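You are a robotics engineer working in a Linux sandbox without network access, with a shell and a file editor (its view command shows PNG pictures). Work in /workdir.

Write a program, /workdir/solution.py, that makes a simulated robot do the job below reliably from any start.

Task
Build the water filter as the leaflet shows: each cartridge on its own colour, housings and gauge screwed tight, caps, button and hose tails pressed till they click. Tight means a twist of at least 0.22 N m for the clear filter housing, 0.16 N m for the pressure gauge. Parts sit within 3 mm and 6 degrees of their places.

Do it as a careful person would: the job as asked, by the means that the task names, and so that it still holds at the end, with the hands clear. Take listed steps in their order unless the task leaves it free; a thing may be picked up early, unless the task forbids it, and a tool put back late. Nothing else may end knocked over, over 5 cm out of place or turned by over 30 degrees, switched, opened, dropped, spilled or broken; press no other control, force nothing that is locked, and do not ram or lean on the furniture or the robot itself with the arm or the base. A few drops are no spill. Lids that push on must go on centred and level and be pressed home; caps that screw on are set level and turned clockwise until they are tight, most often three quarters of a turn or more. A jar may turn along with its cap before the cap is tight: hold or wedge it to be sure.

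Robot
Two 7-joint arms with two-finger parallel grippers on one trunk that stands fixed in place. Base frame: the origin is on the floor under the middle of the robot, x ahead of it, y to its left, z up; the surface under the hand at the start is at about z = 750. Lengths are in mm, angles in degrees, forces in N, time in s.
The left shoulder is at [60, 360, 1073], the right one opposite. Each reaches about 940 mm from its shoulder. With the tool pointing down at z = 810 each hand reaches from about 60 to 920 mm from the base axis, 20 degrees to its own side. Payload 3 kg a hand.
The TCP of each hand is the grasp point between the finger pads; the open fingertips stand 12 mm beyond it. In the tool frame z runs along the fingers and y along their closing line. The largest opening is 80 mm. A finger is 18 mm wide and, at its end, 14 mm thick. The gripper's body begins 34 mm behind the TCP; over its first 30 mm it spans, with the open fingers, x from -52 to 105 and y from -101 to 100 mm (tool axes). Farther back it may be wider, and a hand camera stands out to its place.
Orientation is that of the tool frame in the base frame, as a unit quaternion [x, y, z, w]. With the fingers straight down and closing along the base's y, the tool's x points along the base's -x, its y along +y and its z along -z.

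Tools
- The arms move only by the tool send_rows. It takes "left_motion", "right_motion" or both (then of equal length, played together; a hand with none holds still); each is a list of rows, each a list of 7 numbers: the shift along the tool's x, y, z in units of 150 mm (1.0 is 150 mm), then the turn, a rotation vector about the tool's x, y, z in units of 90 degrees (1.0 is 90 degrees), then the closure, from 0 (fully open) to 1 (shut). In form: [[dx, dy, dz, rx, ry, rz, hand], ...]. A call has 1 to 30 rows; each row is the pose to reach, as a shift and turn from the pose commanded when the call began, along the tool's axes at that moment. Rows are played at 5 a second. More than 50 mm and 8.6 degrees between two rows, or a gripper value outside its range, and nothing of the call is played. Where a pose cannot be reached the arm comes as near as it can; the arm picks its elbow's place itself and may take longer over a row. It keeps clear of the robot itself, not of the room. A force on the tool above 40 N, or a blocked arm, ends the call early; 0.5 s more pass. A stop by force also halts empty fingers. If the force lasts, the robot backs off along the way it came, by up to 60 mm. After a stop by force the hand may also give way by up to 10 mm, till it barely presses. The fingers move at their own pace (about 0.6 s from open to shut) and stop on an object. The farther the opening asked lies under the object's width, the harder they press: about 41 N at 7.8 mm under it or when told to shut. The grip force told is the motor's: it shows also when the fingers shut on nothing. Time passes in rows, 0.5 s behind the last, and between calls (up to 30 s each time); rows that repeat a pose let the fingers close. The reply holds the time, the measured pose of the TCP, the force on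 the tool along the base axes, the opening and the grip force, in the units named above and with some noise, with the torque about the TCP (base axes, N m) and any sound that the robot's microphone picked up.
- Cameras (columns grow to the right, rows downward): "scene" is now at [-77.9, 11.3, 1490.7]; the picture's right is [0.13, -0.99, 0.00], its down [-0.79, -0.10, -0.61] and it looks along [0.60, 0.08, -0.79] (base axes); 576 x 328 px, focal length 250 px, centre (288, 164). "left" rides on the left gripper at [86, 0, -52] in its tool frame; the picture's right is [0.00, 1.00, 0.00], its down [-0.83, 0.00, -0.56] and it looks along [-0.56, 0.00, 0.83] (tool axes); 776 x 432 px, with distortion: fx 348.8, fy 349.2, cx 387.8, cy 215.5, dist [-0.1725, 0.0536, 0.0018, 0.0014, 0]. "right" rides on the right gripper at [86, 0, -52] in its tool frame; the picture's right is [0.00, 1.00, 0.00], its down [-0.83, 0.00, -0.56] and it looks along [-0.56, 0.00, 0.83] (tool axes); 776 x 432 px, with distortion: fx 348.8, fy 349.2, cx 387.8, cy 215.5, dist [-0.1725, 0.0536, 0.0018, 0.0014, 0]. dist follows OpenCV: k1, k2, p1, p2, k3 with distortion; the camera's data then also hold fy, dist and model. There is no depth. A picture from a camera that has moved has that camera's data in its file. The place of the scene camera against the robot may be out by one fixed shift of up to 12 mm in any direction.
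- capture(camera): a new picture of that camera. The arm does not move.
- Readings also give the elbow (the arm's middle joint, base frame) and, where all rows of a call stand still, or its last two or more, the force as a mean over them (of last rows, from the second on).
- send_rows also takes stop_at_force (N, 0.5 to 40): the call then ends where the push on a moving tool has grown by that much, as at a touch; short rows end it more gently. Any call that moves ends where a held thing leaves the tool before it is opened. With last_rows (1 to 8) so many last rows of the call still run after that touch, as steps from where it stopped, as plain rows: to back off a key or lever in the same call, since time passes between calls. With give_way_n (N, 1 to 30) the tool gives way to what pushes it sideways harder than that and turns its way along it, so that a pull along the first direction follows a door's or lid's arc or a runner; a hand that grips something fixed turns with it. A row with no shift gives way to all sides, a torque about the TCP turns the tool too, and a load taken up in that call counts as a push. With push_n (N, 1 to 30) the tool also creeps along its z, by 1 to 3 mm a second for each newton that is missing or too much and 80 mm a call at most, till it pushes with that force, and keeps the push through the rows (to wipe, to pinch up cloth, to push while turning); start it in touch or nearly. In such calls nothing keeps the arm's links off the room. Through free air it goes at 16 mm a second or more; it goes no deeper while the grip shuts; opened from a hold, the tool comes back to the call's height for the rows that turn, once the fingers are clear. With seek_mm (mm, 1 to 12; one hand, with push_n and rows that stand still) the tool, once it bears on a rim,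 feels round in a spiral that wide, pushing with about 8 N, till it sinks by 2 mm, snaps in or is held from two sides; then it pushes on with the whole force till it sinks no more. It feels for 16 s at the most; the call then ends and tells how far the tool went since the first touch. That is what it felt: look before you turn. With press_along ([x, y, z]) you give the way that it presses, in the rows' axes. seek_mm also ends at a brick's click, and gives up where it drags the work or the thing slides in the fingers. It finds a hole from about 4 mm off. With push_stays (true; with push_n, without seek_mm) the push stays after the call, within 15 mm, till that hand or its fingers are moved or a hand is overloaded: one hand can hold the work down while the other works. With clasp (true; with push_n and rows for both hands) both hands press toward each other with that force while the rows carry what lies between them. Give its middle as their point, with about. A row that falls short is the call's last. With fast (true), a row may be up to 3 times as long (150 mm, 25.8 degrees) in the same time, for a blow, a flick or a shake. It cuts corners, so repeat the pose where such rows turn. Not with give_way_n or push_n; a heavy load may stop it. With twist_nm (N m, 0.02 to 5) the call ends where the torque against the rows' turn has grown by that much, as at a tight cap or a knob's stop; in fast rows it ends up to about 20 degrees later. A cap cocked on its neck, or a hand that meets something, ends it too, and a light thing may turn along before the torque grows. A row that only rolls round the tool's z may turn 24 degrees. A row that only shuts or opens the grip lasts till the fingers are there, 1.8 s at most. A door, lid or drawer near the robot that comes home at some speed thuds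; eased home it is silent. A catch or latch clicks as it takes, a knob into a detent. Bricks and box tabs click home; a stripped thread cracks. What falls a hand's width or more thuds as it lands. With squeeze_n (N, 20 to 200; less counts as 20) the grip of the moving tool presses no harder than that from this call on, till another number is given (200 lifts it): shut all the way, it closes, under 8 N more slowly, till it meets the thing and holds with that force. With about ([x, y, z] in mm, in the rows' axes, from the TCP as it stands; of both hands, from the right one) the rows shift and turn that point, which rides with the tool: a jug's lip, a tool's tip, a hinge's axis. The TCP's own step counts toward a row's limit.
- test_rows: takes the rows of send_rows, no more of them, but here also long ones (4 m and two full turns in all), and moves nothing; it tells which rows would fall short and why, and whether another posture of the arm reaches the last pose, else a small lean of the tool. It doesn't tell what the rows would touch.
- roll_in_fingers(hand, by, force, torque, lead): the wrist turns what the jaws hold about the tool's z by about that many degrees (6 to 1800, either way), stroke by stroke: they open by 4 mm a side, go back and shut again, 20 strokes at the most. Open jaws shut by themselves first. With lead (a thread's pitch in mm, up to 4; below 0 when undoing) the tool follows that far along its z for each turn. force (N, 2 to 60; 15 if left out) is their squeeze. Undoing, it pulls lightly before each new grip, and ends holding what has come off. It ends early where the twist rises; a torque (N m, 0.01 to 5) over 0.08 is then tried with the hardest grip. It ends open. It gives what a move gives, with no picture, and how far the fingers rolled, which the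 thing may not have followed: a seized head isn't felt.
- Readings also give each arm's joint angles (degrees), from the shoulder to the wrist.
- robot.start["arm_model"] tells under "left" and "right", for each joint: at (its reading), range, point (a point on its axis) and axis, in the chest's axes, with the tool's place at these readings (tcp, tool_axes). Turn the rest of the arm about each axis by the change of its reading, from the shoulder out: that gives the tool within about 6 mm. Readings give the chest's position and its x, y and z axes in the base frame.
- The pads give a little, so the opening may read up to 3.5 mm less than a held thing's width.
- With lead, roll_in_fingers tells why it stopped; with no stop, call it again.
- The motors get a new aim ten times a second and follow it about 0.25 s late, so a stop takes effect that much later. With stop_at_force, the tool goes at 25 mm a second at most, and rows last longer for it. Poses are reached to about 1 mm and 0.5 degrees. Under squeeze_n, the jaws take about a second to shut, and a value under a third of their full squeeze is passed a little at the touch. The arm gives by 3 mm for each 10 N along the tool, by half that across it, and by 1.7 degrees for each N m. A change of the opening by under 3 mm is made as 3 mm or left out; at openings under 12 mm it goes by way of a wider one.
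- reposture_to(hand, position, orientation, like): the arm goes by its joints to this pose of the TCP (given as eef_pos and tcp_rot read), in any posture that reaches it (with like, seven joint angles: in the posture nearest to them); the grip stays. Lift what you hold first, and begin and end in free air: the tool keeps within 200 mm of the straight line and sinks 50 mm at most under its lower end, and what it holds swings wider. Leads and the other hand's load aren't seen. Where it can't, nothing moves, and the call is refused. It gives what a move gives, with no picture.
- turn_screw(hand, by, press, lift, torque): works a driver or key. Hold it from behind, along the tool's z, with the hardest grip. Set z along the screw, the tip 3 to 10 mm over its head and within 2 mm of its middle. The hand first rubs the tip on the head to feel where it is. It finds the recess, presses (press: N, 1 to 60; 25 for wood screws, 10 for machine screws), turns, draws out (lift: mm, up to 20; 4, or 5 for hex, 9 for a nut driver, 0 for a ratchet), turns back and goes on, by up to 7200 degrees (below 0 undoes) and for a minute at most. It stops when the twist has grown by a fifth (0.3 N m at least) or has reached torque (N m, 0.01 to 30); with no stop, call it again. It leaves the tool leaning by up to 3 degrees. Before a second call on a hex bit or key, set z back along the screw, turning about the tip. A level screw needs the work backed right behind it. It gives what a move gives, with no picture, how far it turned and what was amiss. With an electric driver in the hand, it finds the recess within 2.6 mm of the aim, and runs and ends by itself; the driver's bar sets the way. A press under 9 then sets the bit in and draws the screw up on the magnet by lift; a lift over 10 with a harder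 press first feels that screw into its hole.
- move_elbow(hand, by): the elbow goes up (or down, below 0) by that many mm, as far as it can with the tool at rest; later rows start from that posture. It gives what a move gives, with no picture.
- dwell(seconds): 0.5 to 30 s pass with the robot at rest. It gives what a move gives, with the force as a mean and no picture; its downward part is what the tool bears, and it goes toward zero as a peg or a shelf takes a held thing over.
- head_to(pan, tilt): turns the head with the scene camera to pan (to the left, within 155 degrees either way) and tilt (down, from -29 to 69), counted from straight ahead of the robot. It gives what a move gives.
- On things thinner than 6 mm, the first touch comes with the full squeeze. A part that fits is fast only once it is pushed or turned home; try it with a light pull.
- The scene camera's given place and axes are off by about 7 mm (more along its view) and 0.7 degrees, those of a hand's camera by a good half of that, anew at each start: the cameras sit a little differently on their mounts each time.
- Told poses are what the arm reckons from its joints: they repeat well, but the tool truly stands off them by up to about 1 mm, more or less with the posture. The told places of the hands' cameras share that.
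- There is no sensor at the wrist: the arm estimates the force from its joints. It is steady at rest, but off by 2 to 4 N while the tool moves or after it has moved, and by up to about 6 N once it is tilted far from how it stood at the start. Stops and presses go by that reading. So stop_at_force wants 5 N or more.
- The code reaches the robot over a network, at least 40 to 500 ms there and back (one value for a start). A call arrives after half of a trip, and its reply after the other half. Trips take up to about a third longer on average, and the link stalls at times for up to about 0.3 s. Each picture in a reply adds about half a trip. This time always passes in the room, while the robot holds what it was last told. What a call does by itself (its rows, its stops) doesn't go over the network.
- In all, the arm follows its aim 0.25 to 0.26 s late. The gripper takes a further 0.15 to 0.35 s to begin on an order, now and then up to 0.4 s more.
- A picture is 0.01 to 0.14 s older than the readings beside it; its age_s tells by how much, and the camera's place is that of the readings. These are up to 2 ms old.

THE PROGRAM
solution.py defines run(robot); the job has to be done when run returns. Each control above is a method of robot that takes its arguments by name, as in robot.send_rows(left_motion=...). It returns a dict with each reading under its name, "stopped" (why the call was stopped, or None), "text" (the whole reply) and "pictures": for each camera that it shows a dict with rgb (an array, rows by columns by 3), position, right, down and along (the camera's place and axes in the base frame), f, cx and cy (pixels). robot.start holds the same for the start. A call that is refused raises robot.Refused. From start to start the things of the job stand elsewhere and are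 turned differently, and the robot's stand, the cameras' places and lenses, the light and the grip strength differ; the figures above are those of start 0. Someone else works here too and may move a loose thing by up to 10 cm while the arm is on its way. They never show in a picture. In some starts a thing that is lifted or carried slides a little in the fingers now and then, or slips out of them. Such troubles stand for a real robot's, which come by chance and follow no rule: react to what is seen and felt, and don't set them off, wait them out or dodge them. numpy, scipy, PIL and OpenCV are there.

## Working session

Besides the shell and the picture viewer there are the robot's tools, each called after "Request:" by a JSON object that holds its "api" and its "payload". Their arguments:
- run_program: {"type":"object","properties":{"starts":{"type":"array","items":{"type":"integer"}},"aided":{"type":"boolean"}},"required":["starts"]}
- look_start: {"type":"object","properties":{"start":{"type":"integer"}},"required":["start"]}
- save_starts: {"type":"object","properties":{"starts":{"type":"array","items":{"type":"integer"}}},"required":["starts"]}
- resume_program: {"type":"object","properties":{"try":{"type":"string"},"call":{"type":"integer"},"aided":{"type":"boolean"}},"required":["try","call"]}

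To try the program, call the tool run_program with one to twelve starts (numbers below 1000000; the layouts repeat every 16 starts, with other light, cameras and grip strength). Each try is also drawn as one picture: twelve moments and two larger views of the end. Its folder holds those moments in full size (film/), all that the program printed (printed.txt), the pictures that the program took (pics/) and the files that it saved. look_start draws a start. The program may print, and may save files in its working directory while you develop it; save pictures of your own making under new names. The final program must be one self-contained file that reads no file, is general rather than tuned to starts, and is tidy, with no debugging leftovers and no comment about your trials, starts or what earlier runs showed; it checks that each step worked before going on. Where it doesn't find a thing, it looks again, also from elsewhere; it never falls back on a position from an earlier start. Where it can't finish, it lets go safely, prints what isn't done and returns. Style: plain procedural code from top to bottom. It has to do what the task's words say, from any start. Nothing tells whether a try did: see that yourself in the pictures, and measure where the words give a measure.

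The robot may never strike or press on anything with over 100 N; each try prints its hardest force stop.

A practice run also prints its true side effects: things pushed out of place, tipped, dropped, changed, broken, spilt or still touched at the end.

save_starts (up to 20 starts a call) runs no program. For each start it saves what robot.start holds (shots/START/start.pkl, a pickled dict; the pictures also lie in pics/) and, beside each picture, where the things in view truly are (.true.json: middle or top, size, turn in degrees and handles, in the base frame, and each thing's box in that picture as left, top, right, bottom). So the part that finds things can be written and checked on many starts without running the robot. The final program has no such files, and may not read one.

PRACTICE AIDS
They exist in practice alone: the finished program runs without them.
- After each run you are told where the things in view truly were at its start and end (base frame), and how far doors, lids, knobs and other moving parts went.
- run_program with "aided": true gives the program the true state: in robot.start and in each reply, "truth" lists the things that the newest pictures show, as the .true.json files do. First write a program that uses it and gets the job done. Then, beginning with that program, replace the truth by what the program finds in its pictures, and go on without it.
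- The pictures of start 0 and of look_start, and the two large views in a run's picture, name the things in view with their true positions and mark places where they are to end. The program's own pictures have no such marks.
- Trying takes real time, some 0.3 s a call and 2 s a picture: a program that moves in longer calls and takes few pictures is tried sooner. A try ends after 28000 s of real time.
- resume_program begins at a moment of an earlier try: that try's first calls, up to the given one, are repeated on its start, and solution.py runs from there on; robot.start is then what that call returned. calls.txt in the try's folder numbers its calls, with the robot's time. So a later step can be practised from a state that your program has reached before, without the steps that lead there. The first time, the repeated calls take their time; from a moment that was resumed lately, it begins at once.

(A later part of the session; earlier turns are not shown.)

```bash
cd /workdir; cat src/b_kin.py src/c_move.py src/h_clear.py src/l_run.py
```

```text
# ---------------------------------------------------------------- arm kinematics

def forward(hand, q):
    """For joint angles (n, 7): the TCPs, the tool axes, and a point on each joint and its axis."""
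    model = S["arms"][hand]
    q = np.radians(np.atleast_2d(q) - model["at"])
    rot, shift = np.tile(np.eye(3), (len(q), 1, 1)), np.tile(S["chest"], (len(q), 1))
    points, axes = [], []
    for j in range(7):
        point, axis = model["point"][j], model["axis"][j]
        points.append(rot @ point + shift)
        axes.append(rot @ axis)
        k = np.array([[0, -axis[2], axis[1]], [axis[2], 0, -axis[0]], [-axis[1], axis[0], 0]])
        rot = rot @ (np.eye(3) + np.sin(q[:, j, None, None]) * k + (1 - np.cos(q[:, j, None, None])) * (k @ k))
        shift = points[-1] - rot @ point
    return rot @ model["tcp"] + shift, rot @ model["tool_axes"].T, np.stack(points, 1), np.stack(axes, 1)


def inverse(hand, p, rot, q, rounds=32):
    """Joint angles for the poses (n), starting at q, and how awkward each posture is (infinite: out of reach)."""
    low, high = S["arms"][hand]["range"].T
    p, rot = np.reshape(p, (-1, 3)), np.reshape(rot, (-1, 3, 3))
    q = np.array(np.broadcast_to(q, (len(p), 7)), float)
    for step in range(rounds + 1):
        tcp, tool, points, axes = forward(hand, q)
        miss = np.hstack([(p - tcp) / 300, Rotation.from_matrix(rot @ tool.transpose(0, 2, 1)).as_rotvec()])
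        if step == rounds:
            break
        jac = np.concatenate([np.cross(axes, tcp[:, None] - points) / 300, axes], 2)
        solver = jac @ np.linalg.inv(jac.transpose(0, 2, 1) @ jac + 4e-4 * np.eye(6))
        drift = np.zeros_like(q)
        if step < rounds - 6:
            drift = 0.25 * (np.exp((low - q) / 18) - np.exp((q - high) / 18))
            drift[:, 2] -= 0.12 * np.radians(q[:, 2])
        miss = miss - np.einsum("nji,nj->ni", jac, drift)
        change = np.degrees(drift + np.einsum("nji,ni->nj", solver, miss))
        change /= np.maximum(1, np.abs(change).max(1, keepdims=True) / 15)
        q = np.clip(q + change, low + 1, high - 1)
    room = np.minimum(q - low, high - q)
    room[:, 3] = np.minimum(room[:, 3], q[:, 3] - 32)
    awkward = ((np.maximum(30 - room, 0) / 8) ** 2).sum(1) + (q[:, 2] / 15) ** 2
    return q, np.where((np.linalg.norm(miss, axis=1) < 0.004) & (room.min(1) > 4), awkward, np.inf)


def postures(hand, p, rot):
    """The easiest elbow-up posture for each pose, and how awkward it is."""
    p, rot = np.reshape(p, (-1, 3)), np.reshape(rot, (-1, 3, 3))
    low, high = S["arms"][hand]["range"][6]
    bearing = np.degrees(np.arctan2(p[:, 1] - 360 * SIDE[hand], p[:, 0] - 60))
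    seed = np.tile([0.0, 5, 0, 120, 0, 60, 0], (len(p), 1))
    seed[:, 0] = -SIDE[hand] * bearing
    _, tool, _, _ = forward(hand, seed)
    rest = Rotation.from_matrix(tool.transpose(0, 2, 1) @ rot).as_quat()
    roll = SIDE[hand] * -np.degrees(2 * np.arctan2(rest[:, 2], rest[:, 3]))
    seed[:, 6] = np.clip((roll - (low + high) / 2 + 180) % 360 - 180 + (low + high) / 2, low + 5, high - 5)
    return inverse(hand, p, rot, seed)


# ---------------------------------------------------------------- moving

def call(name, **arguments):
    try:
        reply = getattr(S["robot"], name)(**arguments)
    except S["robot"].Refused as refusal:
        raise Trouble(f"{name} was refused: {refusal}")
    if "left_eef_pos" in reply:
        S["reading"] = reply
    heard = " ".join(text for text in reply["text"].splitlines() if text.startswith("heard"))
    S["clicked"] |= "snap" in heard or "click" in heard
    trace_call(name, arguments, reply)  #DEV
    return reply


def reading(hand, what):
    return np.array(S["reading"][f"{hand}_{what}"], float)


def tool_pose(hand):
    return reading(hand, "eef_pos"), Rotation.from_quat(reading(hand, "tcp_rot")).as_matrix()


def aimed_pose(hand):
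    """The pose that rows count from: between the last one asked for and the measured one."""
    p, rot = tool_pose(hand)
    aim = S["aim"].get(hand)
    if aim is None or np.linalg.norm(aim[0] - p) > 3 or angle_of(aim[1] @ rot.T) > 1.5:
        return p, rot
    return p + 0.6 * (aim[0] - p), from_rotvec(0.6 * rotvec(aim[1] @ rot.T)) @ rot


def arrived(hand, p, rot):
    here = tool_pose(hand)
    return np.linalg.norm(here[0] - p) < 4 and angle_of(here[1] @ rot.T) < 3


def send_rows(hand, steps, **options):
    """Play steps of a shift (mm) and a turn (degrees) along the tool's axes, and an opening (mm)."""
    rows = [[*(float(v) / 150 for v in shift), *(float(v) / 90 for v in spin), float(np.clip(1 - gap / 80, 0, 1))]
            for shift, spin, gap in steps]
    S["aim"][hand], S["gap"][hand], S["busy"] = None, steps[-1][2], hand
    reply = call("send_rows", **{hand + "_motion": rows}, **options)
    if held(hand) and S["gap"][hand] == 0 and reading(hand, "opening") < held(hand)["width"] - 3:
        held(hand)["width"] = reading(hand, "opening")
        raise Trouble(f"the {held(hand)['kind']} has slipped")
    return reply


def send(hand, poses, **options):
    """Play these poses (base frame). Tells whether the call was stopped."""
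    for first in range(0, len(poses), 30):
        (p0, rot0), some = aimed_pose(hand), poses[first:first + 30]
        if send_rows(hand, [(rot0.T @ (p - p0), rotvec(rot0.T @ rot), S["gap"][hand]) for p, rot in some], **options)["stopped"]:
            return True
        S["aim"][hand] = None if "push_n" in options else some[-1]
        if first + 30 < len(poses) and not arrived(hand, *some[-1]):
            return True
    return False


def line(start, end, step=40.0):
    """Poses along the straight way from start to end."""
    (p0, rot0), (p1, rot1) = start, end
    w = rotvec(rot1 @ rot0.T)
    n = int(max(np.linalg.norm(p1 - p0) / step, np.linalg.norm(w) / 7)) + 1
    return [(p0 + (p1 - p0) * i / n, from_rotvec(w * i / n) @ rot0) for i in range(1, n + 1)]


def move(hand, p, rot, step=30.0):
    """Go straight to a pose through free air."""
    if send(hand, line(aimed_pose(hand), (p, rot), step) + [(p, rot)]):
        raise Trouble(f"the {hand} hand was stopped on its way")


def feel_to(hand, p, rot, step=5.0):
    """Come into line with a pose and go to it along the fingers, ending at a touch. Tells how far short it fell."""
    for _ in range(2):
        start = aimed_pose(hand)
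        far = (p - start[0]) @ rot[:, 2]
        above, near = (p - rot[:, 2] * far, rot), (p - rot[:, 2] * min(far, 4), rot)
        stopped = send(hand, line(start, above, 5) + line(above, near, step) + line(near, (p, rot), 1.5), stop_at_force=7)
        short = float((p - tool_pose(hand)[0]) @ rot[:, 2])
        if not stopped or short < 1.5 or reading(hand, "force") @ rot[:, 2] < -5:
            break
    return short


def pull_free(hand, poses):
    """Play poses that lead away from the work, and come back if something heavy hangs on the hand."""
    start, before = aimed_pose(hand), reading(hand, "force")[2]
    if send(hand, poses, stop_at_force=7) and reading(hand, "force")[2] > min(before, 0) - 6:
        send(hand, line(aimed_pose(hand), poses[-1], 5))
    if reading(hand, "force")[2] < min(before, 0) - 6:
        send(hand, line(aimed_pose(hand), start, 3))
        return False
    return True


def back_off(hand, far):
    p, rot = aimed_pose(hand)
    move(hand, p - rot[:, 2] * far, rot, step=20)


def grip(hand, gap, squeeze=200):
    """Open or shut the fingers, and tell the opening."""
    S["gap"][hand] = gap
    for _ in range(2):
        if not send(hand, [aimed_pose(hand)], squeeze_n=squeeze):
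            break
    return float(reading(hand, "opening"))


def go_by_joints(hand, p, rot):
    quaternion, like = Rotation.from_matrix(rot).as_quat(), postures(hand, p, rot)[0][0]
    S["aim"][hand], S["busy"] = None, hand
    if call("reposture_to", hand=hand, position=p.tolist(), orientation=quaternion.tolist(), like=like.tolist())["stopped"]:
        raise Trouble(f"the {hand} arm was stopped on its way")


def begin(robot):
    start = robot.start
    S.update(robot=robot, reading=start, aim={}, gap={hand: 80.0 for hand in HANDS}, busy=HANDS[0], clicked=False, spot=None,
             step=None, failures=0, failed=[], lost=set(), things=[], leaflet=[], fixtures=[], shelf=740.0,
             fix={}, mount={}, gain={}, chest=np.array(start["chest position"], float),
             arms={hand: {k: np.array(v) for k, v in start["arm_model"][hand].items()} for hand in HANDS})
    for hand in HANDS:
        S["arms"][hand]["axis"] = unit(S["arms"][hand]["axis"])
        picture, (p, rot) = start["pictures"][hand], tool_pose(hand)
        S["mount"][hand] = (rot.T @ (np.array(picture["position"]) - p),
                            rot.T @ np.array([picture[k] for k in ("right", "down", "along")]).T)


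# ---------------------------------------------------------------- keeping clear

# The hand's body, the box on its back, the camera and the wrist: lower and upper corners in the tool's axes.
HAND_BOXES = [((-24, -102, -60), (24, 102, -34)), ((-32, -102, -100), (32, 102, -60)), ((-52, -14, -82), (-28, 14, -42)),
              ((20, -16, -98), (110, 16, -48)), ((-52, -52, -240), (52, 52, -100))]
FAR = 30.0          # gaps wider than this are all alike
BLOCKED = 100.0     # the cost of a pose for each loose thing that has to be moved out of its way
SHELF_Z = 1380.0    # the underside of the shelf over the back of the bench


def filled(low, high, step):
    """Points all through a box."""
    sides = [np.linspace(a, b, int(np.ceil((b - a) / step)) + 1) for a, b in zip(low, high)]
    return np.stack(np.meshgrid(*sides), -1).reshape(-1, 3)


def skin(thing):
    """Points on the thing's outside."""
    tubes, boxes = solids([thing], True)
    points = [p + filled((*low[:2], high[2]), high, 12) @ rot.T for _, p, rot, low, high in boxes]
    for _, foot, axis, _, outer, length in tubes:
        rim = outer * heading(np.linspace(0, 360, int(8 + outer / 2), endpoint=False)) @ frame(axis, [0.6, 0.7, 0.1]).T
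        points += [foot + axis * z + rim for z in np.linspace(0, length, int(length / 12) + 2)] + [foot + axis * length + rim / 2]
    return np.concatenate(points)


def obstacles(ignore=()):
    """Points on all that stands about, each lot with its thing if that is a loose part, else with None."""
    follow()
    lots = [(thing if thing["on"] is None and thing["kind"] in END_GRIP else None, skin(thing))
            for thing in S["things"] if not any(thing is other for other in ignore)]
    lots += [(None, p + filled((*low[:2], high[2]), high, 14) @ rot.T) for _, p, rot, low, high in S["leaflet"]]
    return lots + [(None, points) for points in S["fixtures"]]


def load_boxes(hand):
    """A box round what the hand holds, in the tool's axes."""
    if not held(hand):
        return []
    points = skin(new_thing(held(hand)["kind"], *held(hand)["local"]))
    return [(points.min(0), points.max(0))]


def moving_boxes(hand):
    return HAND_BOXES + finger_boxes(max(S["gap"][hand], reading(hand, "opening"))) + load_boxes(hand)


def gaps(points, boxes, p, rot):
    """For each pose of the tool, the gap between its boxes and the points."""
    low, high = np.array(boxes, float).transpose(1, 0, 2)
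    points = points[((points > p.min(0) - 300) & (points < p.max(0) + 300)).all(1)]
    local = (points - p[:, None]) @ rot
    pose, point = np.nonzero(((local > low.min(0) - FAR) & (local < high.max(0) + FAR)).all(-1))
    near, gap = local[pose, point][:, None], np.full(len(p), FAR)
    np.minimum.at(gap, pose, np.linalg.norm(np.maximum(np.maximum(low - near, near - high), 0), axis=-1).min(1))
    return gap


def underside(boxes, rot):
    """For each attitude of the tool, the height of its boxes' lowest corner over the TCP."""
    return (np.array(boxes, float) * rot[:, None, None, 2]).min(2).sum(-1).min(-1)


def meets_shelf(p, rot):
    """For each pose of the tool, whether the wrist would come too near the shelf."""
    wrist = p - 235 * rot[:, :, 2]
    return (wrist[:, 0] + 80 > S["shelf"]) & (wrist[:, 2] + 80 > SHELF_Z)


def rate(hand, p, rot, boxes, lots, approach=60.0):
    """The cost of each pose, reached along the fingers (infinite if it can't be), and the loose thing in its way."""
    q, awkward = postures(hand, np.concatenate([p, p - approach * rot[:, :, 2]]), np.concatenate([rot, rot]))
    wrist = forward(hand, q[:len(p)])[2][:, 5]
    cost = awkward.reshape(2, -1).max(0) + (np.clip(-SIDE[hand] * wrist[:, 1] - 200, 0, 220) / 30) ** 2
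    cost[(p[:, 2] + underside(HAND_BOXES, rot) < MAT_Z + 4) | (wrist[:, 2] < MAT_Z + 80) | meets_shelf(p - approach * rot[:, :, 2], rot)] = np.inf
    swept, blocker = [(np.subtract(low, (0, 0, approach)), high) for low, high in boxes + HAND_BOXES], [None] * len(p)
    for thing, points in lots:
        gap = np.minimum(gaps(points, swept, p, rot), np.linalg.norm(points[::3] - wrist[:, None], axis=2).min(1) - 75)
        close = gap < (3 if thing or S["failures"] < 3 else 0.3)
        cost += np.where(close, BLOCKED if thing else np.inf, (np.maximum(20 - gap, 0) / 5) ** 2)
        blocker = [thing if hit else before for hit, before in zip(close, blocker)]
    return cost, blocker


def way_across(hand, p, rot, limit):
    """Poses from the hand's own to this one, turning as the joints would: straight, but for keeping x under the limit
    and keeping wide of the shoulder."""
    (p0, rot0), ends = aimed_pose(hand), (reading(hand, "joint angles"), postures(hand, p, rot)[0][0])
    places, attitudes, _, _ = forward(hand, np.linspace(*ends, 21))
    if np.linalg.norm(places[-1] - p) > 5 or angle_of(attitudes[-1] @ rot.T) > 1.5:
        raise Trouble(f"the {hand} hand does not reach {p.round()}")
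    between = np.linspace(*np.minimum([p0, p], (limit, np.inf, np.inf)), 12)
    outward = (between - (60, 360 * SIDE[hand], 0)) * (1, 1, 0)
    far = np.linalg.norm(outward, axis=1, keepdims=True)
    corners = np.vstack([p0, between + unit(outward) * np.maximum(np.minimum(np.linspace(far[0], far[-1], 12), 480) - far, 0), p])
    lengths = np.r_[0, np.linalg.norm(np.diff(corners, axis=0), axis=1).cumsum()]
    spin = 20 * angle_of(attitudes[1:] @ attitudes[:-1].transpose(0, 2, 1)).max()
    count = int(max(lengths[-1] / (25 if held(hand) else 40), spin / 7)) + 2
    attitudes = forward(hand, np.linspace(*ends, count))[1]
    attitudes[0], attitudes[-1] = rot0, rot
    return np.stack([np.interp(np.linspace(0, lengths[-1], count), lengths, side) for side in corners.T], 1), attitudes


def clear_way(hand, p, rot, limit):
    """The way across, raised over all things. Loads go low, unless a part that is not found may stand anywhere."""
    (places, attitudes), boxes = way_across(hand, p, rot, limit), moving_boxes(hand)
    points = np.concatenate([np.zeros((1, 3))] + [points for _, points in obstacles([held(hand)])])
    high = np.linalg.norm((places[-1] - places[0])[:2]) > 60 and (not held(hand) or missing())
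    needed = np.maximum(places[:, 2], MAT_Z + (175 if high else 20) - underside(boxes, attitudes))
    count = np.arange(len(places))
    ramp = 20 * np.maximum(np.abs(count - count[:, None]) - 2, 0)
    while True:
        places[:, 2] = (needed - ramp).max(1)
        close = gaps(points, boxes, places, attitudes) < 18
        if not close.any():
            return places, attitudes
        needed[close] = places[close, 2] + 15


def go_across(hand, p, rot):
    """Go up as far as is needed, across, in front of the shelf if need be, and down. Tells whether the hand got there."""
    start, ways = aimed_pose(hand), []
    for limit in (np.inf, 650, 550, 450):
        ways.append(clear_way(hand, p, rot, limit))
        if not meets_shelf(*ways[-1]).any():
            break
    across, step = list(zip(*min(ways, key=lambda way: meets_shelf(*way).sum()))), 25 if held(hand) else 40
    poses = [start] + line(start, across[0], step) + across + across[-1:] + line(across[-1], (p, rot), step) + [(p, rot)]
    if send(hand, poses[1:]) and any(word in (S["reading"]["stopped"] or "") for word in ("blocked", "force")):
        reached = np.argmin([np.linalg.norm(place - tool_pose(hand)[0]) for place, _ in poses])
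        send(hand, line(aimed_pose(hand), poses[max(reached - 2, 0)], 15))
        raise Trouble(f"the {hand} arm met something on its way")
    return arrived(hand, p, rot)


def travel(hand, p, rot):
    """Go to a pose. An arm that falls short takes a new posture high over the front of the bench and goes on from there."""
    if not go_across(hand, p, rot):
        (x, y, z), attitude = aimed_pose(hand)
        high = 1010 - underside(moving_boxes(hand), np.array([attitude, DOWN])).min()
        for corner in ((x, y, max(z, 1040)), (min(x, 480), y, max(z, 1040)), (min(x, 480), y, max(z, high))):
            send(hand, line(aimed_pose(hand), (np.array(corner), attitude), 25))
        go_by_joints(hand, np.array([480, 300 * SIDE[hand], high]), DOWN)
        if not go_across(hand, p, rot):
            raise Trouble(f"the {hand} hand does not get to {p.round()}")


def park(hand):
    """Take the hand out of the way of the other arm, and give its own arm an easy posture."""
    p = np.array([300, 580 * SIDE[hand], 1120])
    if not arrived(hand, p, DOWN):
        travel(hand, p, DOWN)
        if np.abs(reading(hand, "joint angles") - postures(hand, p, DOWN)[0][0]).max() > 15:
            go_by_joints(hand, p, DOWN)


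# ---------------------------------------------------------------- the job

# The leaflet's steps in their order: the kind of part and its place on the base.
STEPS = ([("button", "button"), ("tail", "in"), ("tail", "out"), ("gauge", "gauge")] + [("ring", colour) for colour in COLOURS]
         + [(colour, colour) for colour in COLOURS] + [(kind, colour) for kind in ("cap", "housing") for colour in COLOURS])


def next_move(kind, mounts):
    """The plan for the next part to take: one of this kind, or a thing that is in its way."""
    best, afterwards = min(mounts.values(), key=lambda plan: plan["cost"]), {}
    detour = best["cost"] + 30
    for hand in HANDS:
        afterwards.update({(hand, "end"): min(mounts[hand]["cost"], detour), (hand, "other"): detour + 10,
                           (hand, "side"): 5 + min(mounts[OTHER[hand]]["cost"], detour)})
    plan = min((best_grasp(part, afterwards) for part in things_of(kind) if not part["on"]), key=lambda plan: plan["cost"])
    plan["mount"] = plan["use"] != "other" and mounts[plan["hand"] if plan["use"] == "end" else OTHER[plan["hand"]]]["cost"] <= detour
    plan["blocker"] = best["blocker"] or plan["blocker"]
    for _ in range(3):
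        if plan["blocker"] and plan["cost"] < np.inf:
            plan = dict(best_grasp(plan["blocker"], {(hand, "other"): 10 for hand in HANDS}), mount=False)
    if plan["blocker"] or plan["cost"] == np.inf:
        raise Trouble(f"no hand can get at the {plan['part']['kind']}")
    return plan


def free_hands():
    """Leave a held part on its seat if it has entered there, else put it on the bench, and get the hands clear."""
    for hand in (S["busy"], OTHER[S["busy"]]):
        if held(hand) and reading(hand, "opening") < 2:
            forget(held(hand))
        p, rot = aimed_pose(hand)
        if held(hand) and held(hand) is seat_taken():
            let_go(hand)
        elif p[2] < (900 if held(hand) else 1100):
            pull_free(hand, line((p, rot), (p + 50 * (UP if held(hand) else -rot[:, 2]), rot), 5))
    for hand in HANDS:
        if held(hand):
            park(OTHER[hand])
            check_hold(hand, look(hand), (1.5, 0.5, 2, 0.5, 5, 0.5))
            set_down(hand)


def recover():
    """After trouble: get the hands free, and look round where it happened."""
    spot, S["spot"] = tool_pose(S["busy"])[0] if S["spot"] is None else S["spot"], None
    free_hands()
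    look_round(spot)


def install(kind):
    """Do one step of the leaflet, clearing the way, standing the part up and starting again as often as need be."""
    trouble, S["failures"] = None, 0
    for _ in range(30):
        try:
            if trouble:
                trouble = None
                recover()
            if not things_of("base") or all(part["on"] for part in things_of(kind)):
                take_stock(overview(20 * S["failures"]), BENCH)
            if not things_of("base") or all(part["on"] for part in things_of(kind)):
                raise Trouble(f"the {kind if things_of('base') else 'base'} is not to be seen")
            mounts = {hand: mounting(hand) for hand in HANDS}
            best = min(mounts.values(), key=lambda plan: plan["cost"])
            if seat_taken() and best["cost"] < BLOCKED:
                say(f"PLAN #{DEV['n']} finish", S["step"])  #DEV
                return finish(seat_taken(), best)
            plan = next_move(kind, mounts)
            note_plan(plan)  #DEV
            if pick(plan):
                hand = hand_over(plan["hand"]) if plan["use"] == "side" else plan["hand"]
                if plan["mount"]:
                    return mount(hand)
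                set_down(hand, for_both=plan["part"]["kind"] == kind)
        except Trouble as error:
            trouble, S["failures"] = error, S["failures"] + 1
            note_trouble(error)  #DEV
            if S["failures"] > 13:
                raise
            print(f"Trying again because {error}.")
    raise Trouble(f"the {kind} could not be brought to its seat")


def wind_up():
    """Put down what is still held and take both hands clear."""
    try:
        if any(held(hand) for hand in HANDS):
            free_hands()
        for hand in (S["busy"], OTHER[S["busy"]]):
            park(hand)
    except Trouble as trouble:
        print(f"The hands could not be taken clear: {trouble}.")


def run(robot):
    begin(robot)
    left = list(STEPS)
    try:
        first_survey()
        while left:
            S["step"] = left[0]
            install(left[0][0])
            left.pop(0)
        print("The water filter is built.")
    except Trouble as trouble:
        print(f"Stopped because {trouble}. Not done:", ", ".join(f"{kind} ({place})" for kind, place in left))
    wind_up()
```

```bash
cd /workdir; cat src/g_find.py src/i_look.py
```

```text
# ---------------------------------------------------------------- finding things

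CELL = 3.0
LEVELS = np.array([761.0, 771.0, 783.0, 840.0, 897.0])
# The ways a thing can rest: the tilt of its axis and the number of headings to try.
RESTS = {"base": [(0, 72)], "ring": [(0, 1)], "pin": [(0, 1)], "cap": [(0, 1), (90, 6)], "button": [(0, 1), (90, 6)],
         "tail": [(100, 18), (0, 1)], "gauge": [(0, 1), (57, 12), (90, 12), (180, 1)], "housing": [(90, 60), (0, 1)],
         **{colour: [(0, 1), (90, 36)] for colour in COLOURS}}


def cells(low, high):
    """A grid over the bench between two corners."""
    return np.stack(np.meshgrid(np.arange(low[0], high[0], CELL), np.arange(low[1], high[1], CELL), indexing="ij"), -1)


def at_level(xy, z):
    return np.concatenate([xy, np.full(np.shape(xy)[:-1] + (1,), z)], -1)


def covered(view, level):
    """Where the picture shows the fingers or a known thing, the base's slab aside if it is under this level."""
    mask = np.zeros(view["rgb"].shape[:2], np.uint8)
    tubes, boxes = ([solid for solid in some if solid[0] != "blue" or level < MAT_Z + SLAB] for some in screens(view, located()))
    shapes = [p + np.stack(np.meshgrid(*np.linspace(low, high, 5).T), -1).reshape(-1, 3) @ rot.T
              for _, p, rot, low, high in boxes]
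    for _, foot, axis, _, outer, length in tubes:
        rim = foot + outer * heading(np.arange(0, 360, 30)) @ frame(axis, [0.6, 0.7, 0.1]).T
        shapes.append(np.concatenate([rim, rim + axis * length]))
    for points in shapes:
        px = project(view, points)
        if in_picture(view, px, -60).any():
            cv2.fillConvexPoly(mask, cv2.convexHull(px[in_picture(view, px, -200)].astype(np.int32)), 1)
    return mask


def votes(views, xy, colour, level):
    """For each cell, how well the pictures agree that this colour is there at this height."""
    total, count = np.zeros((2,) + xy.shape[:2], np.float32)
    for view in views:
        px = project(view, at_level(xy, level))
        seen = in_picture(view, px) & (sample(covered(view, level), px) == 0)
        tints = tints_at(view, px[seen])
        total[seen] += likeness(tints, TINTS[colour]) + (likeness(tints, TINTS["olive"]) if colour == "clear" else 0)
        count[seen] += 1
    return total / np.maximum(count, min(len(views), 2))


def resting(kind, xy, tilt, bearing, floor=MAT_Z):
    thing = new_thing(kind, np.zeros(3), turn(UP, bearing) @ turn([0, 1, 0], tilt))
    thing["p"] += np.r_[xy - middle(thing)[:2], floor + 7 * (kind == "ring") - lowest(thing)]
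    return thing


def stencils(thing):
    """The thing's colours as seen from above, each with its level, as kernels: above 0 inside, below 0 round about."""
    lying_housing = thing["kind"] == "housing" and thing["rot"][2, 2] < 0.5
    tubes, boxes = solids([thing], lying_housing)
    half = int((165 if boxes else height_of(thing["kind"]) / 2 + 40) / CELL) * CELL
    grid = cells((-half, -half), (half + 1, half + 1))
    met, far = cast(np.array([0.1, 0.1, 2e4]), at_level(grid, MAT_Z).reshape(-1, 3), tubes, boxes)
    met, top = met.reshape(len(grid), -1), 2e4 - far.reshape(len(grid), -1)
    colours = np.array([solid[0] for solid in tubes + boxes] + ["none"])[met]
    for colour in set(colours.ravel()) - {"none", "steel", "hole"}:
        inside = (colours == colour).astype(np.uint8)
        grown = [cv2.dilate(inside, cv2.getStructuringElement(cv2.MORPH_ELLIPSE, (k, k))) for k in (3, 9)]
        band, z = grown[1] - grown[0], np.median(top[inside > 0]) - (22 if lying_housing else 7)
        if inside.sum() > 4:
            yield colour, LEVELS[np.abs(LEVELS - z).argmin()], inside / inside.sum() - band / band.sum()


def guesses(views, xy, kind, floor):
    """Spot by spot, the likeliest first: the poses from which to fit a thing of this kind."""
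    maps, poses, scores = {}, [], []
    for tilt, number in RESTS[kind]:
        kernels = list(stencils(resting(kind, np.zeros(2), tilt, 0)))
        maps.update({(colour, level): votes(views, xy, colour, level + floor - MAT_Z)
                     for colour, level, _ in kernels if (colour, level) not in maps})
        for bearing in np.arange(number) * 360 / number:
            size = len(kernels[0][2])
            spin = cv2.getRotationMatrix2D((size // 2, size // 2), bearing, 1)
            shares = [cv2.filter2D(maps[colour, level], -1, cv2.warpAffine(kernel, spin, (size, size)))
                      for colour, level, kernel in kernels]
            scores.append((np.mean(shares, 0) + np.min(shares, 0)) / 2)
            poses.append((tilt, bearing))
    scores = np.array(scores)
    best = scores.max(0)
    for _, p, rot, low, high in S["leaflet"]:
        local = (at_level(xy, MAT_Z) - p) @ rot
        best[(local[..., 2] < high[2] + 15) & (local[..., 1] > low[1] + 20) & (local[..., 1] < high[1] - 20)] = -1
    while best.max() > 0.06:
        apart = np.linalg.norm(xy - xy.reshape(-1, 2)[best.argmax()], axis=-1)
        local, spots, starts = scores[:, apart < 10], xy[apart < 10], []
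        for tilt, number in RESTS[kind]:
            own = [k for k, pose in enumerate(poses) if pose[0] == tilt]
            first, ways = int(local[own].max(1).argmax()), 2 if number > 12 else 6
            starts += [resting(kind, spots[local[k].argmax()], *poses[k], floor)
                       for k in {own[(first + number * i // ways) % number] for i in range(ways)} if local[k].max() > 0.4 * local.max()]
        yield starts
        best[apart < 18] = -1


def best_views(thing, views):
    """The nearest pictures that have the thing in them."""
    seen = [view for view in views if in_picture(view, project(view, middle(thing)), 12)
            and np.linalg.norm(view["eye"] - middle(thing)) < 650]
    return sorted(seen, key=lambda view: np.linalg.norm(view["eye"] - middle(thing)))[:4]


def inside(thing, point):
    local = (point - middle(thing)) @ thing["rot"]
    if thing["kind"] == "base":
        return abs(local[0]) < HALF_X and abs(local[1]) < HALF_Y and local[2] < 0
    return np.hypot(*local[:2]) < radius_of(thing["kind"]) and abs(local[2]) < height_of(thing["kind"]) / 2 + 2


def over_base(point):
    return (np.abs((point - S["base"]["p"]) @ S["base"]["rot"])[:2] < (HALF_X + 10, HALF_Y + 10)).all()


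def plausible(thing, floor):
    """Whether a thing could rest like this: not in the air, not in the bench, and not inside another."""
    if floor > MAT_Z:
        if not (over_base(middle(thing)) and TABLE_Z < lowest(thing) < floor + 20):
            return False
    elif not TABLE_Z - 5 < lowest(thing) < MAT_Z + (16 if thing["kind"] == "ring" else 6):
        return False
    return not any(inside(other, middle(thing)) or inside(thing, middle(other)) for other in located() if other["kind"] != "pin")


def find(views, xy, kind, wanted, floor=MAT_Z):
    """Note up to so many more things of this kind that these pictures show over this grid, the clearest first."""
    spread, tried, taken = (10, 10, 3, 1, 1, 5) if kind == "base" else (8, 8, 5, 15, 15, 15), [], []
    fitted = lambda starts: [fit(thing, best_views(thing, views), spread, reaches=(9, 7, 5, 3, 2))
                             for thing in starts if len(best_views(thing, views)) > 1]
    for _, starts in zip(range(3 * wanted + 5), guesses(views, xy, kind, floor) if wanted > 0 else ()):
        tried += fitted(starts)
    near_misses = sorted((thing for thing in tried if 0.12 < thing["score"] < 0.42), key=lambda thing: -thing["score"])
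    for thing in near_misses[:wanted + 1]:
        tried += fitted([new_thing(kind, thing["p"] + 10 * way, thing["rot"]) for way in heading(bearing_of(thing) + np.arange(0, 360, 90))])
    S["tried"] = tried  #DEV
    for thing in sorted(tried, key=lambda thing: -thing["evidence"]):
        if len(taken) < wanted and thing["evidence"] > 3 and thing["score"] > (0.33 if thing["evidence"] < 12 else 0.29) and plausible(thing, floor):
            taken.append(thing)
            S["things"].append(thing)
    return taken


def find_leaflet(points):
    """The leaflet on its stand, as the leaning plane on which most of the raised features lie."""
    points, best, dice = points[points[:, 2] > 815], [], np.random.default_rng(0)
    for _ in range(300 * (len(points) > 30)):
        a, b, c = dice.choice(points, 3)
        normal = unit(np.cross(b - a, c - a))
        on = points[np.abs((points - a) @ normal) < 4]
        best = on if len(on) > len(best) and 0.3 < abs(normal[2]) < 0.7 else best
    if len(best) > 25:
        centre = best.mean(0)
        normal = np.linalg.svd(best - centre, full_matrices=False)[2][2]
        axes = frame(normal * np.sign(normal[2]), UP)
        left, right = np.percentile((best - centre) @ axes[:, 1], [2, 98])
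        foot, across = (TABLE_Z - centre[2]) / axes[2, 0], (left + right) / 2
        S["leaflet"] = [("leaflet", centre, axes, [foot, across - 250, -5], [foot + 310, across + 250, 8])]


# ---------------------------------------------------------------- looking

WANTED = {"base": 1, "ring": 3, "cap": 3, "orange": 1, "black": 1, "housing": 3, "white": 1,
          "tail": 2, "button": 1, "gauge": 1, "pin": 3}
# The views over the bench, for the left hand and mirrored for the right: spot looked at, yaw, lean and distance.
OVERVIEW = [(640, 130, 30, 10, 400), (680, 430, 10, 12, 400), (420, 490, 0, 24, 390), (400, 250, 80, 12, 380),
            (500, 110, -20, 20, 360), (450, 40, -60, 0, 400), (540, 360, -100, 24, 370), (350, 540, -50, 20, 380)]
BENCH = cells((235, -620), (1000, 720))
YAWS = np.arange(0, 360, 15)
STUBBY = ("button", "cap")
FAINT = ("tail", "housing", "white")        # shiny, clear or shaded, so that less of their outline shows


def missing():
    """The kinds of part of which fewer are known than the leaflet lists."""
    return [kind for kind, number in WANTED.items() if kind != "pin" and len(things_of(kind)) < number]


def look(hand):
    follow()
    return make_view(call("capture", camera=hand)["pictures"][hand], hand)


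def viewpoint(hand, spot, yaw, lean, far):
    """The tool's pose from which its camera has this spot in the middle of the picture."""
    rot, (place, axes) = tool_down(yaw, lean), S["mount"][hand]
    return spot - rot @ (place + axes[:, 2] * far), rot


def overview(shift=0.0):
    views = []
    for hand in HANDS:
        park(OTHER[hand])
        S["gap"][hand], side = 80.0, SIDE[hand]
        for x, y, yaw, lean, far in OVERVIEW:
            pose = viewpoint(hand, np.array([x, y * side, MAT_Z]), (yaw + shift) * side, lean, far)
            if postures(hand, *pose)[1][0] < np.inf:
                travel(hand, *pose)
                views.append(look(hand))
    return views


def refit(thing, views, spread, axes=np.eye(3), starts=(), least=0.32, reaches=(8, 5, 3, 2, 2)):
    """Fit a known thing anew, also from other starting poses. If the pictures don't bear it out, it stays as it was."""
    before, tries = (thing["p"], thing["rot"]), []
    for p, rot in (before, *starts):
        thing.update(p=p, rot=rot)
        tries.append(dict(fit(thing, views, spread, axes, reaches)))
    rivals = [one for one in tries if one["evidence"] > tries[0]["evidence"] + 2 and one["score"] > max(0.9 * tries[0]["score"], 0.2)]
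    thing.update(max(rivals, key=lambda one: one["evidence"], default=tries[0]))
    note_fit(thing, before, tries)  #DEV
    if thing["score"] < least * (0.55 if thing["kind"] in FAINT else 1):
        thing["p"], thing["rot"] = before
        return False
    return True


def other_rests(part):
    """From afar, a button or a cap looks much the same standing and lying: the poses in which it might rest at its spot."""
    floor = min((TABLE_Z, MAT_Z, MAT_Z + SLAB), key=lambda z: abs(z - lowest(part)))
    rests = [resting(part["kind"], middle(part)[:2], *rest, floor) for rest in [(0, 0)] + [(90, bearing) for bearing in YAWS[:12:2]]]
    return [(rest["p"], rest["rot"]) for rest in rests if part["kind"] in STUBBY]


def reversed_pose(part):
    """The part's pose if it lay the other way round."""
    length = 99.0 if part["kind"] in COLOURS else height_of(part["kind"])
    return part["p"] + part["rot"][:, 2] * length, part["rot"] * (1, -1, -1)


def mind_hole(part, views):
    """Only the hole tells the two ends of a button or a cap apart: see at which end it is."""
    vote, axis = 0.0, part["rot"][:, 2]
    for view in views if part["kind"] in STUBBY else ():
        end = np.sign((view["eye"] - middle(part)) @ axis)
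        face = middle(part) + end * axis * height_of(part["kind"]) / 2
        far, facing = np.linalg.norm(view["eye"] - face), abs(unit(view["eye"] - face) @ axis)
        circles = face + np.multiply.outer((0.5, 2.2, 6.8), heading(YAWS) @ part["rot"].T)
        px = project(view, circles)
        if facing > max(0.25, far / 1000) and in_picture(view, px).all():
            if (cast(view["eye"], circles[1], *others(part, view))[1] > far - 5).all():
                light = sample(view["smooth"], px).sum(-1)
                vote -= end * facing / far * (0.72 - np.percentile(light[:2], 25) / (np.median(light[2]) + 1))
    if vote < 0:
        part["p"], part["rot"] = reversed_pose(part)


def mind_pin(part, views):
    """Only the pin tells the two ends of the white cartridge apart: see, over all looks so far, at which end it stands out."""
    vote = part.get("pin", 0.0)
    for view, end in [(view, end) for view in views for end in (-1, 1)]:
        axis = part["rot"][:, 2] * end
        face = part["p"] + (part["rot"][:, 2] + axis) * 49.5
        far, sight_line = np.linalg.norm(view["eye"] - face), unit(view["eye"] - face)
        points = face + np.linspace(3, 6.5, 8)[:, None, None] * axis + np.multiply.outer((-8.5, 0, 8.5), unit(np.cross(axis, sight_line)))
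        px = project(view, points)
        if -0.2 < sight_line @ axis < 0.5 and in_picture(view, px).all():
            if (cast(view["eye"], points[3], *others(part, view))[1] > far - 10).all():
                rgb = sample(view["smooth"], px)
                contrast = np.linalg.norm(rgb[:, ::2] - rgb[:, 1:2], axis=-1).min(1) / (np.linalg.norm(rgb[:, 1], axis=-1) + 20)
                vote += end * (min(np.percentile(contrast, 35), 0.3) - 0.14)
    if vote < 0:
        part["p"], part["rot"] = reversed_pose(part)
    part["pin"] = abs(vote)


def settle(part, views):
    """See which way round a part is. If it seems nearly upright on the table, the mat or a puck, it stands exactly so."""
    (mind_pin if part["kind"] == "white" and tilt_of(part) > 50 else mind_hole)(part, views)
    floor = min((TABLE_Z, MAT_Z, PUCK_Z)[:2 + (part["kind"] == "ring")], key=lambda z: abs(z - part["p"][2]))
    if part["kind"] in END_GRIP and tilt_of(part) < 9:
        displace(part, middle(part), np.zeros(3), swing(part["rot"][:, 2], UP))
        if abs(part["p"][2] - floor) < 3.6:
            part["p"] = np.r_[part["p"][:2], floor]
        fit(part, views, (3, 3, 0.1, 0.05, 0.05, 0.05), reaches=(4, 2, 2))


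def take_stock(views, xy):
    """Check the loose things over this grid against the pictures, drop those that are gone, and find what is missing.
    A part that the pictures bear out poorly is kept only if a fresh search finds nothing better."""
    doubted = []
    for thing in list(S["things"]):
        own, place = best_views(thing, views), middle(thing)[:2]
        if thing["on"] is None and len(own) > 1 and (place > xy[0, 0]).all() and (place < xy[-1, -1]).all():
            if refit(thing, own, (3, 3, 2, 1, 1, 2) if thing["kind"] == "base" else (3, 3, 2, 8, 8, 8), least=0.3):
                settle(thing, own)
                if thing["score"] < 0.45 and thing["kind"] in END_GRIP:
                    doubted.append(thing)
                    forget(thing)
            elif thing["kind"] != "pin":
                forget(thing)
    if not things_of("base") and not find(views, xy, "base", 1):
        S["things"] += doubted
        return
    S["base"] = things_of("base")[0]
    follow()
    for kind, number in WANTED.items():
        for thing in find(views, xy, kind, number - len(things_of(kind))):
            settle(thing, best_views(thing, views))
    for kind in S["lost"] - {"base"}:
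        if len(things_of(kind)) < WANTED[kind] and kind == S["step"][0] and not seat_taken():
            find_on_seat(views)
        find(views, cells(S["base"]["p"][:2] - 160, S["base"]["p"][:2] + 160), kind, WANTED[kind] - len(things_of(kind)), MAT_Z + SLAB)
    for thing in doubted:
        if thing["kind"] in missing() and not any(inside(other, middle(thing)) for other in things_of(thing["kind"])):
            S["things"].append(thing)
    note_stock()  #DEV


def cell_of(points):
    """The indices of the bench's cells under these points."""
    cell = np.clip(np.round((points[..., :2] - BENCH[0, 0]) / CELL).astype(int), 0, np.subtract(BENCH.shape[:2], 1))
    return cell[..., 0], cell[..., 1]


def map_bench(views):
    """Note how much bare mat or table is round each cell, the pucks under the rings, and the large things at the back."""
    bare = [(votes(views, BENCH, colour, z) > 0.7).astype(np.uint8) for colour, z in (("mat", MAT_Z), ("wood", TABLE_Z))]
    mat, wood = (cv2.distanceTransform(np.pad(cell, 1), cv2.DIST_L2, 5)[1:-1, 1:-1] * CELL for cell in bare)
    pieces, sizes = cv2.connectedComponentsWithStats(cv2.dilate((mat > CELL).astype(np.uint8), np.ones((9, 9))))[1:3]
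    corners = cv2.boxPoints(cv2.minAreaRect(cv2.findNonZero(((pieces == 1 + sizes[1:, 4].argmax()) & (mat > CELL)).astype(np.uint8))))
    board = cv2.dilate(cv2.fillConvexPoly(np.zeros_like(bare[0]), corners.round().astype(np.int32), 1), np.ones((7, 7)))
    S["room"], S["floor"] = np.where(board, mat, wood - 25), np.where(board, MAT_Z, TABLE_Z)
    back, large = BENCH[board > 0][:, 0].max(), cv2.morphologyEx(1 - bare[1], cv2.MORPH_OPEN, np.ones((31, 31))) > 0
    S["shelf"], clutter = back + 100, at_level(BENCH, TABLE_Z + 150)[::5, ::5][(large & (BENCH[..., 0] > back + 70))[::5, ::5]]
    for _, p, rot, low, high in S["leaflet"]:
        across = (clutter - p) @ rot[:, 1]
        clutter = clutter[(across < low[1] - 60) | (across > high[1] + 60)]
        under = p + filled((low[0] + 40, low[1], 0), (low[0] + 40, high[1], 0), 3) @ rot.T
        across = (under[wood[cell_of(under)] == 0] - p) @ rot[:, 1]
        if len(across) > 100:
            low[1], high[1] = across.min() - 5, across.max() + 5
    S["fixtures"] = [np.concatenate([clutter, clutter - 70 * UP, np.zeros((1, 3))])]
    S["fixtures"] += [np.r_[ring["p"][:2], MAT_Z + 7] + 28 * heading(YAWS) for ring in things_of("ring") if ring["p"][2] > MAT_Z + 6]


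def first_survey():
    """Look over the whole bench, and again from other sides while anything is not found."""
    views = overview()
    find_leaflet(calibrate(views))
    for shift in (25, -25, None):
        base = things_of("base") or find(views, BENCH, "base", 1)
        balance(views, base[0]["p"] * (1, 0, 1) + (-40, 50, 0) if base else np.array([500, 50, MAT_Z]))
        take_stock(views, BENCH)
        if not missing() or shift is None:
            break
        views += overview(shift)
    if not things_of("base"):
        raise Trouble("the base is not to be seen")
    map_bench(views)


def look_round(spot):
    """Take stock of all that is near a spot, from three sides."""
    spot, lots, options = np.r_[spot[:2], MAT_Z], obstacles(), []
    for hand in HANDS:
        p, rot = (np.array(column) for column in zip(*(viewpoint(hand, spot, yaw, 16, 340) for yaw in YAWS)))
        cost = np.minimum(rate(hand, p, rot, finger_boxes(80), lots)[0], BLOCKED)
        for first in range(len(YAWS)):
            for apart in (3, 5):
                three = (first + apart * np.arange(3)) % len(YAWS)
                options.append((cost[three].sum() - apart + 3 * (hand != S["busy"]), hand, three[cost[three] < BLOCKED], p, rot))
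    _, hand, chosen, p, rot = min(options, key=lambda option: option[0])
    park(OTHER[hand])
    S["gap"][hand], views = 80.0, []
    for k in chosen:
        travel(hand, p[k], rot[k])
        views.append(look(hand))
    take_stock(views, cells(spot[:2] - 210, spot[:2] + 210))
```

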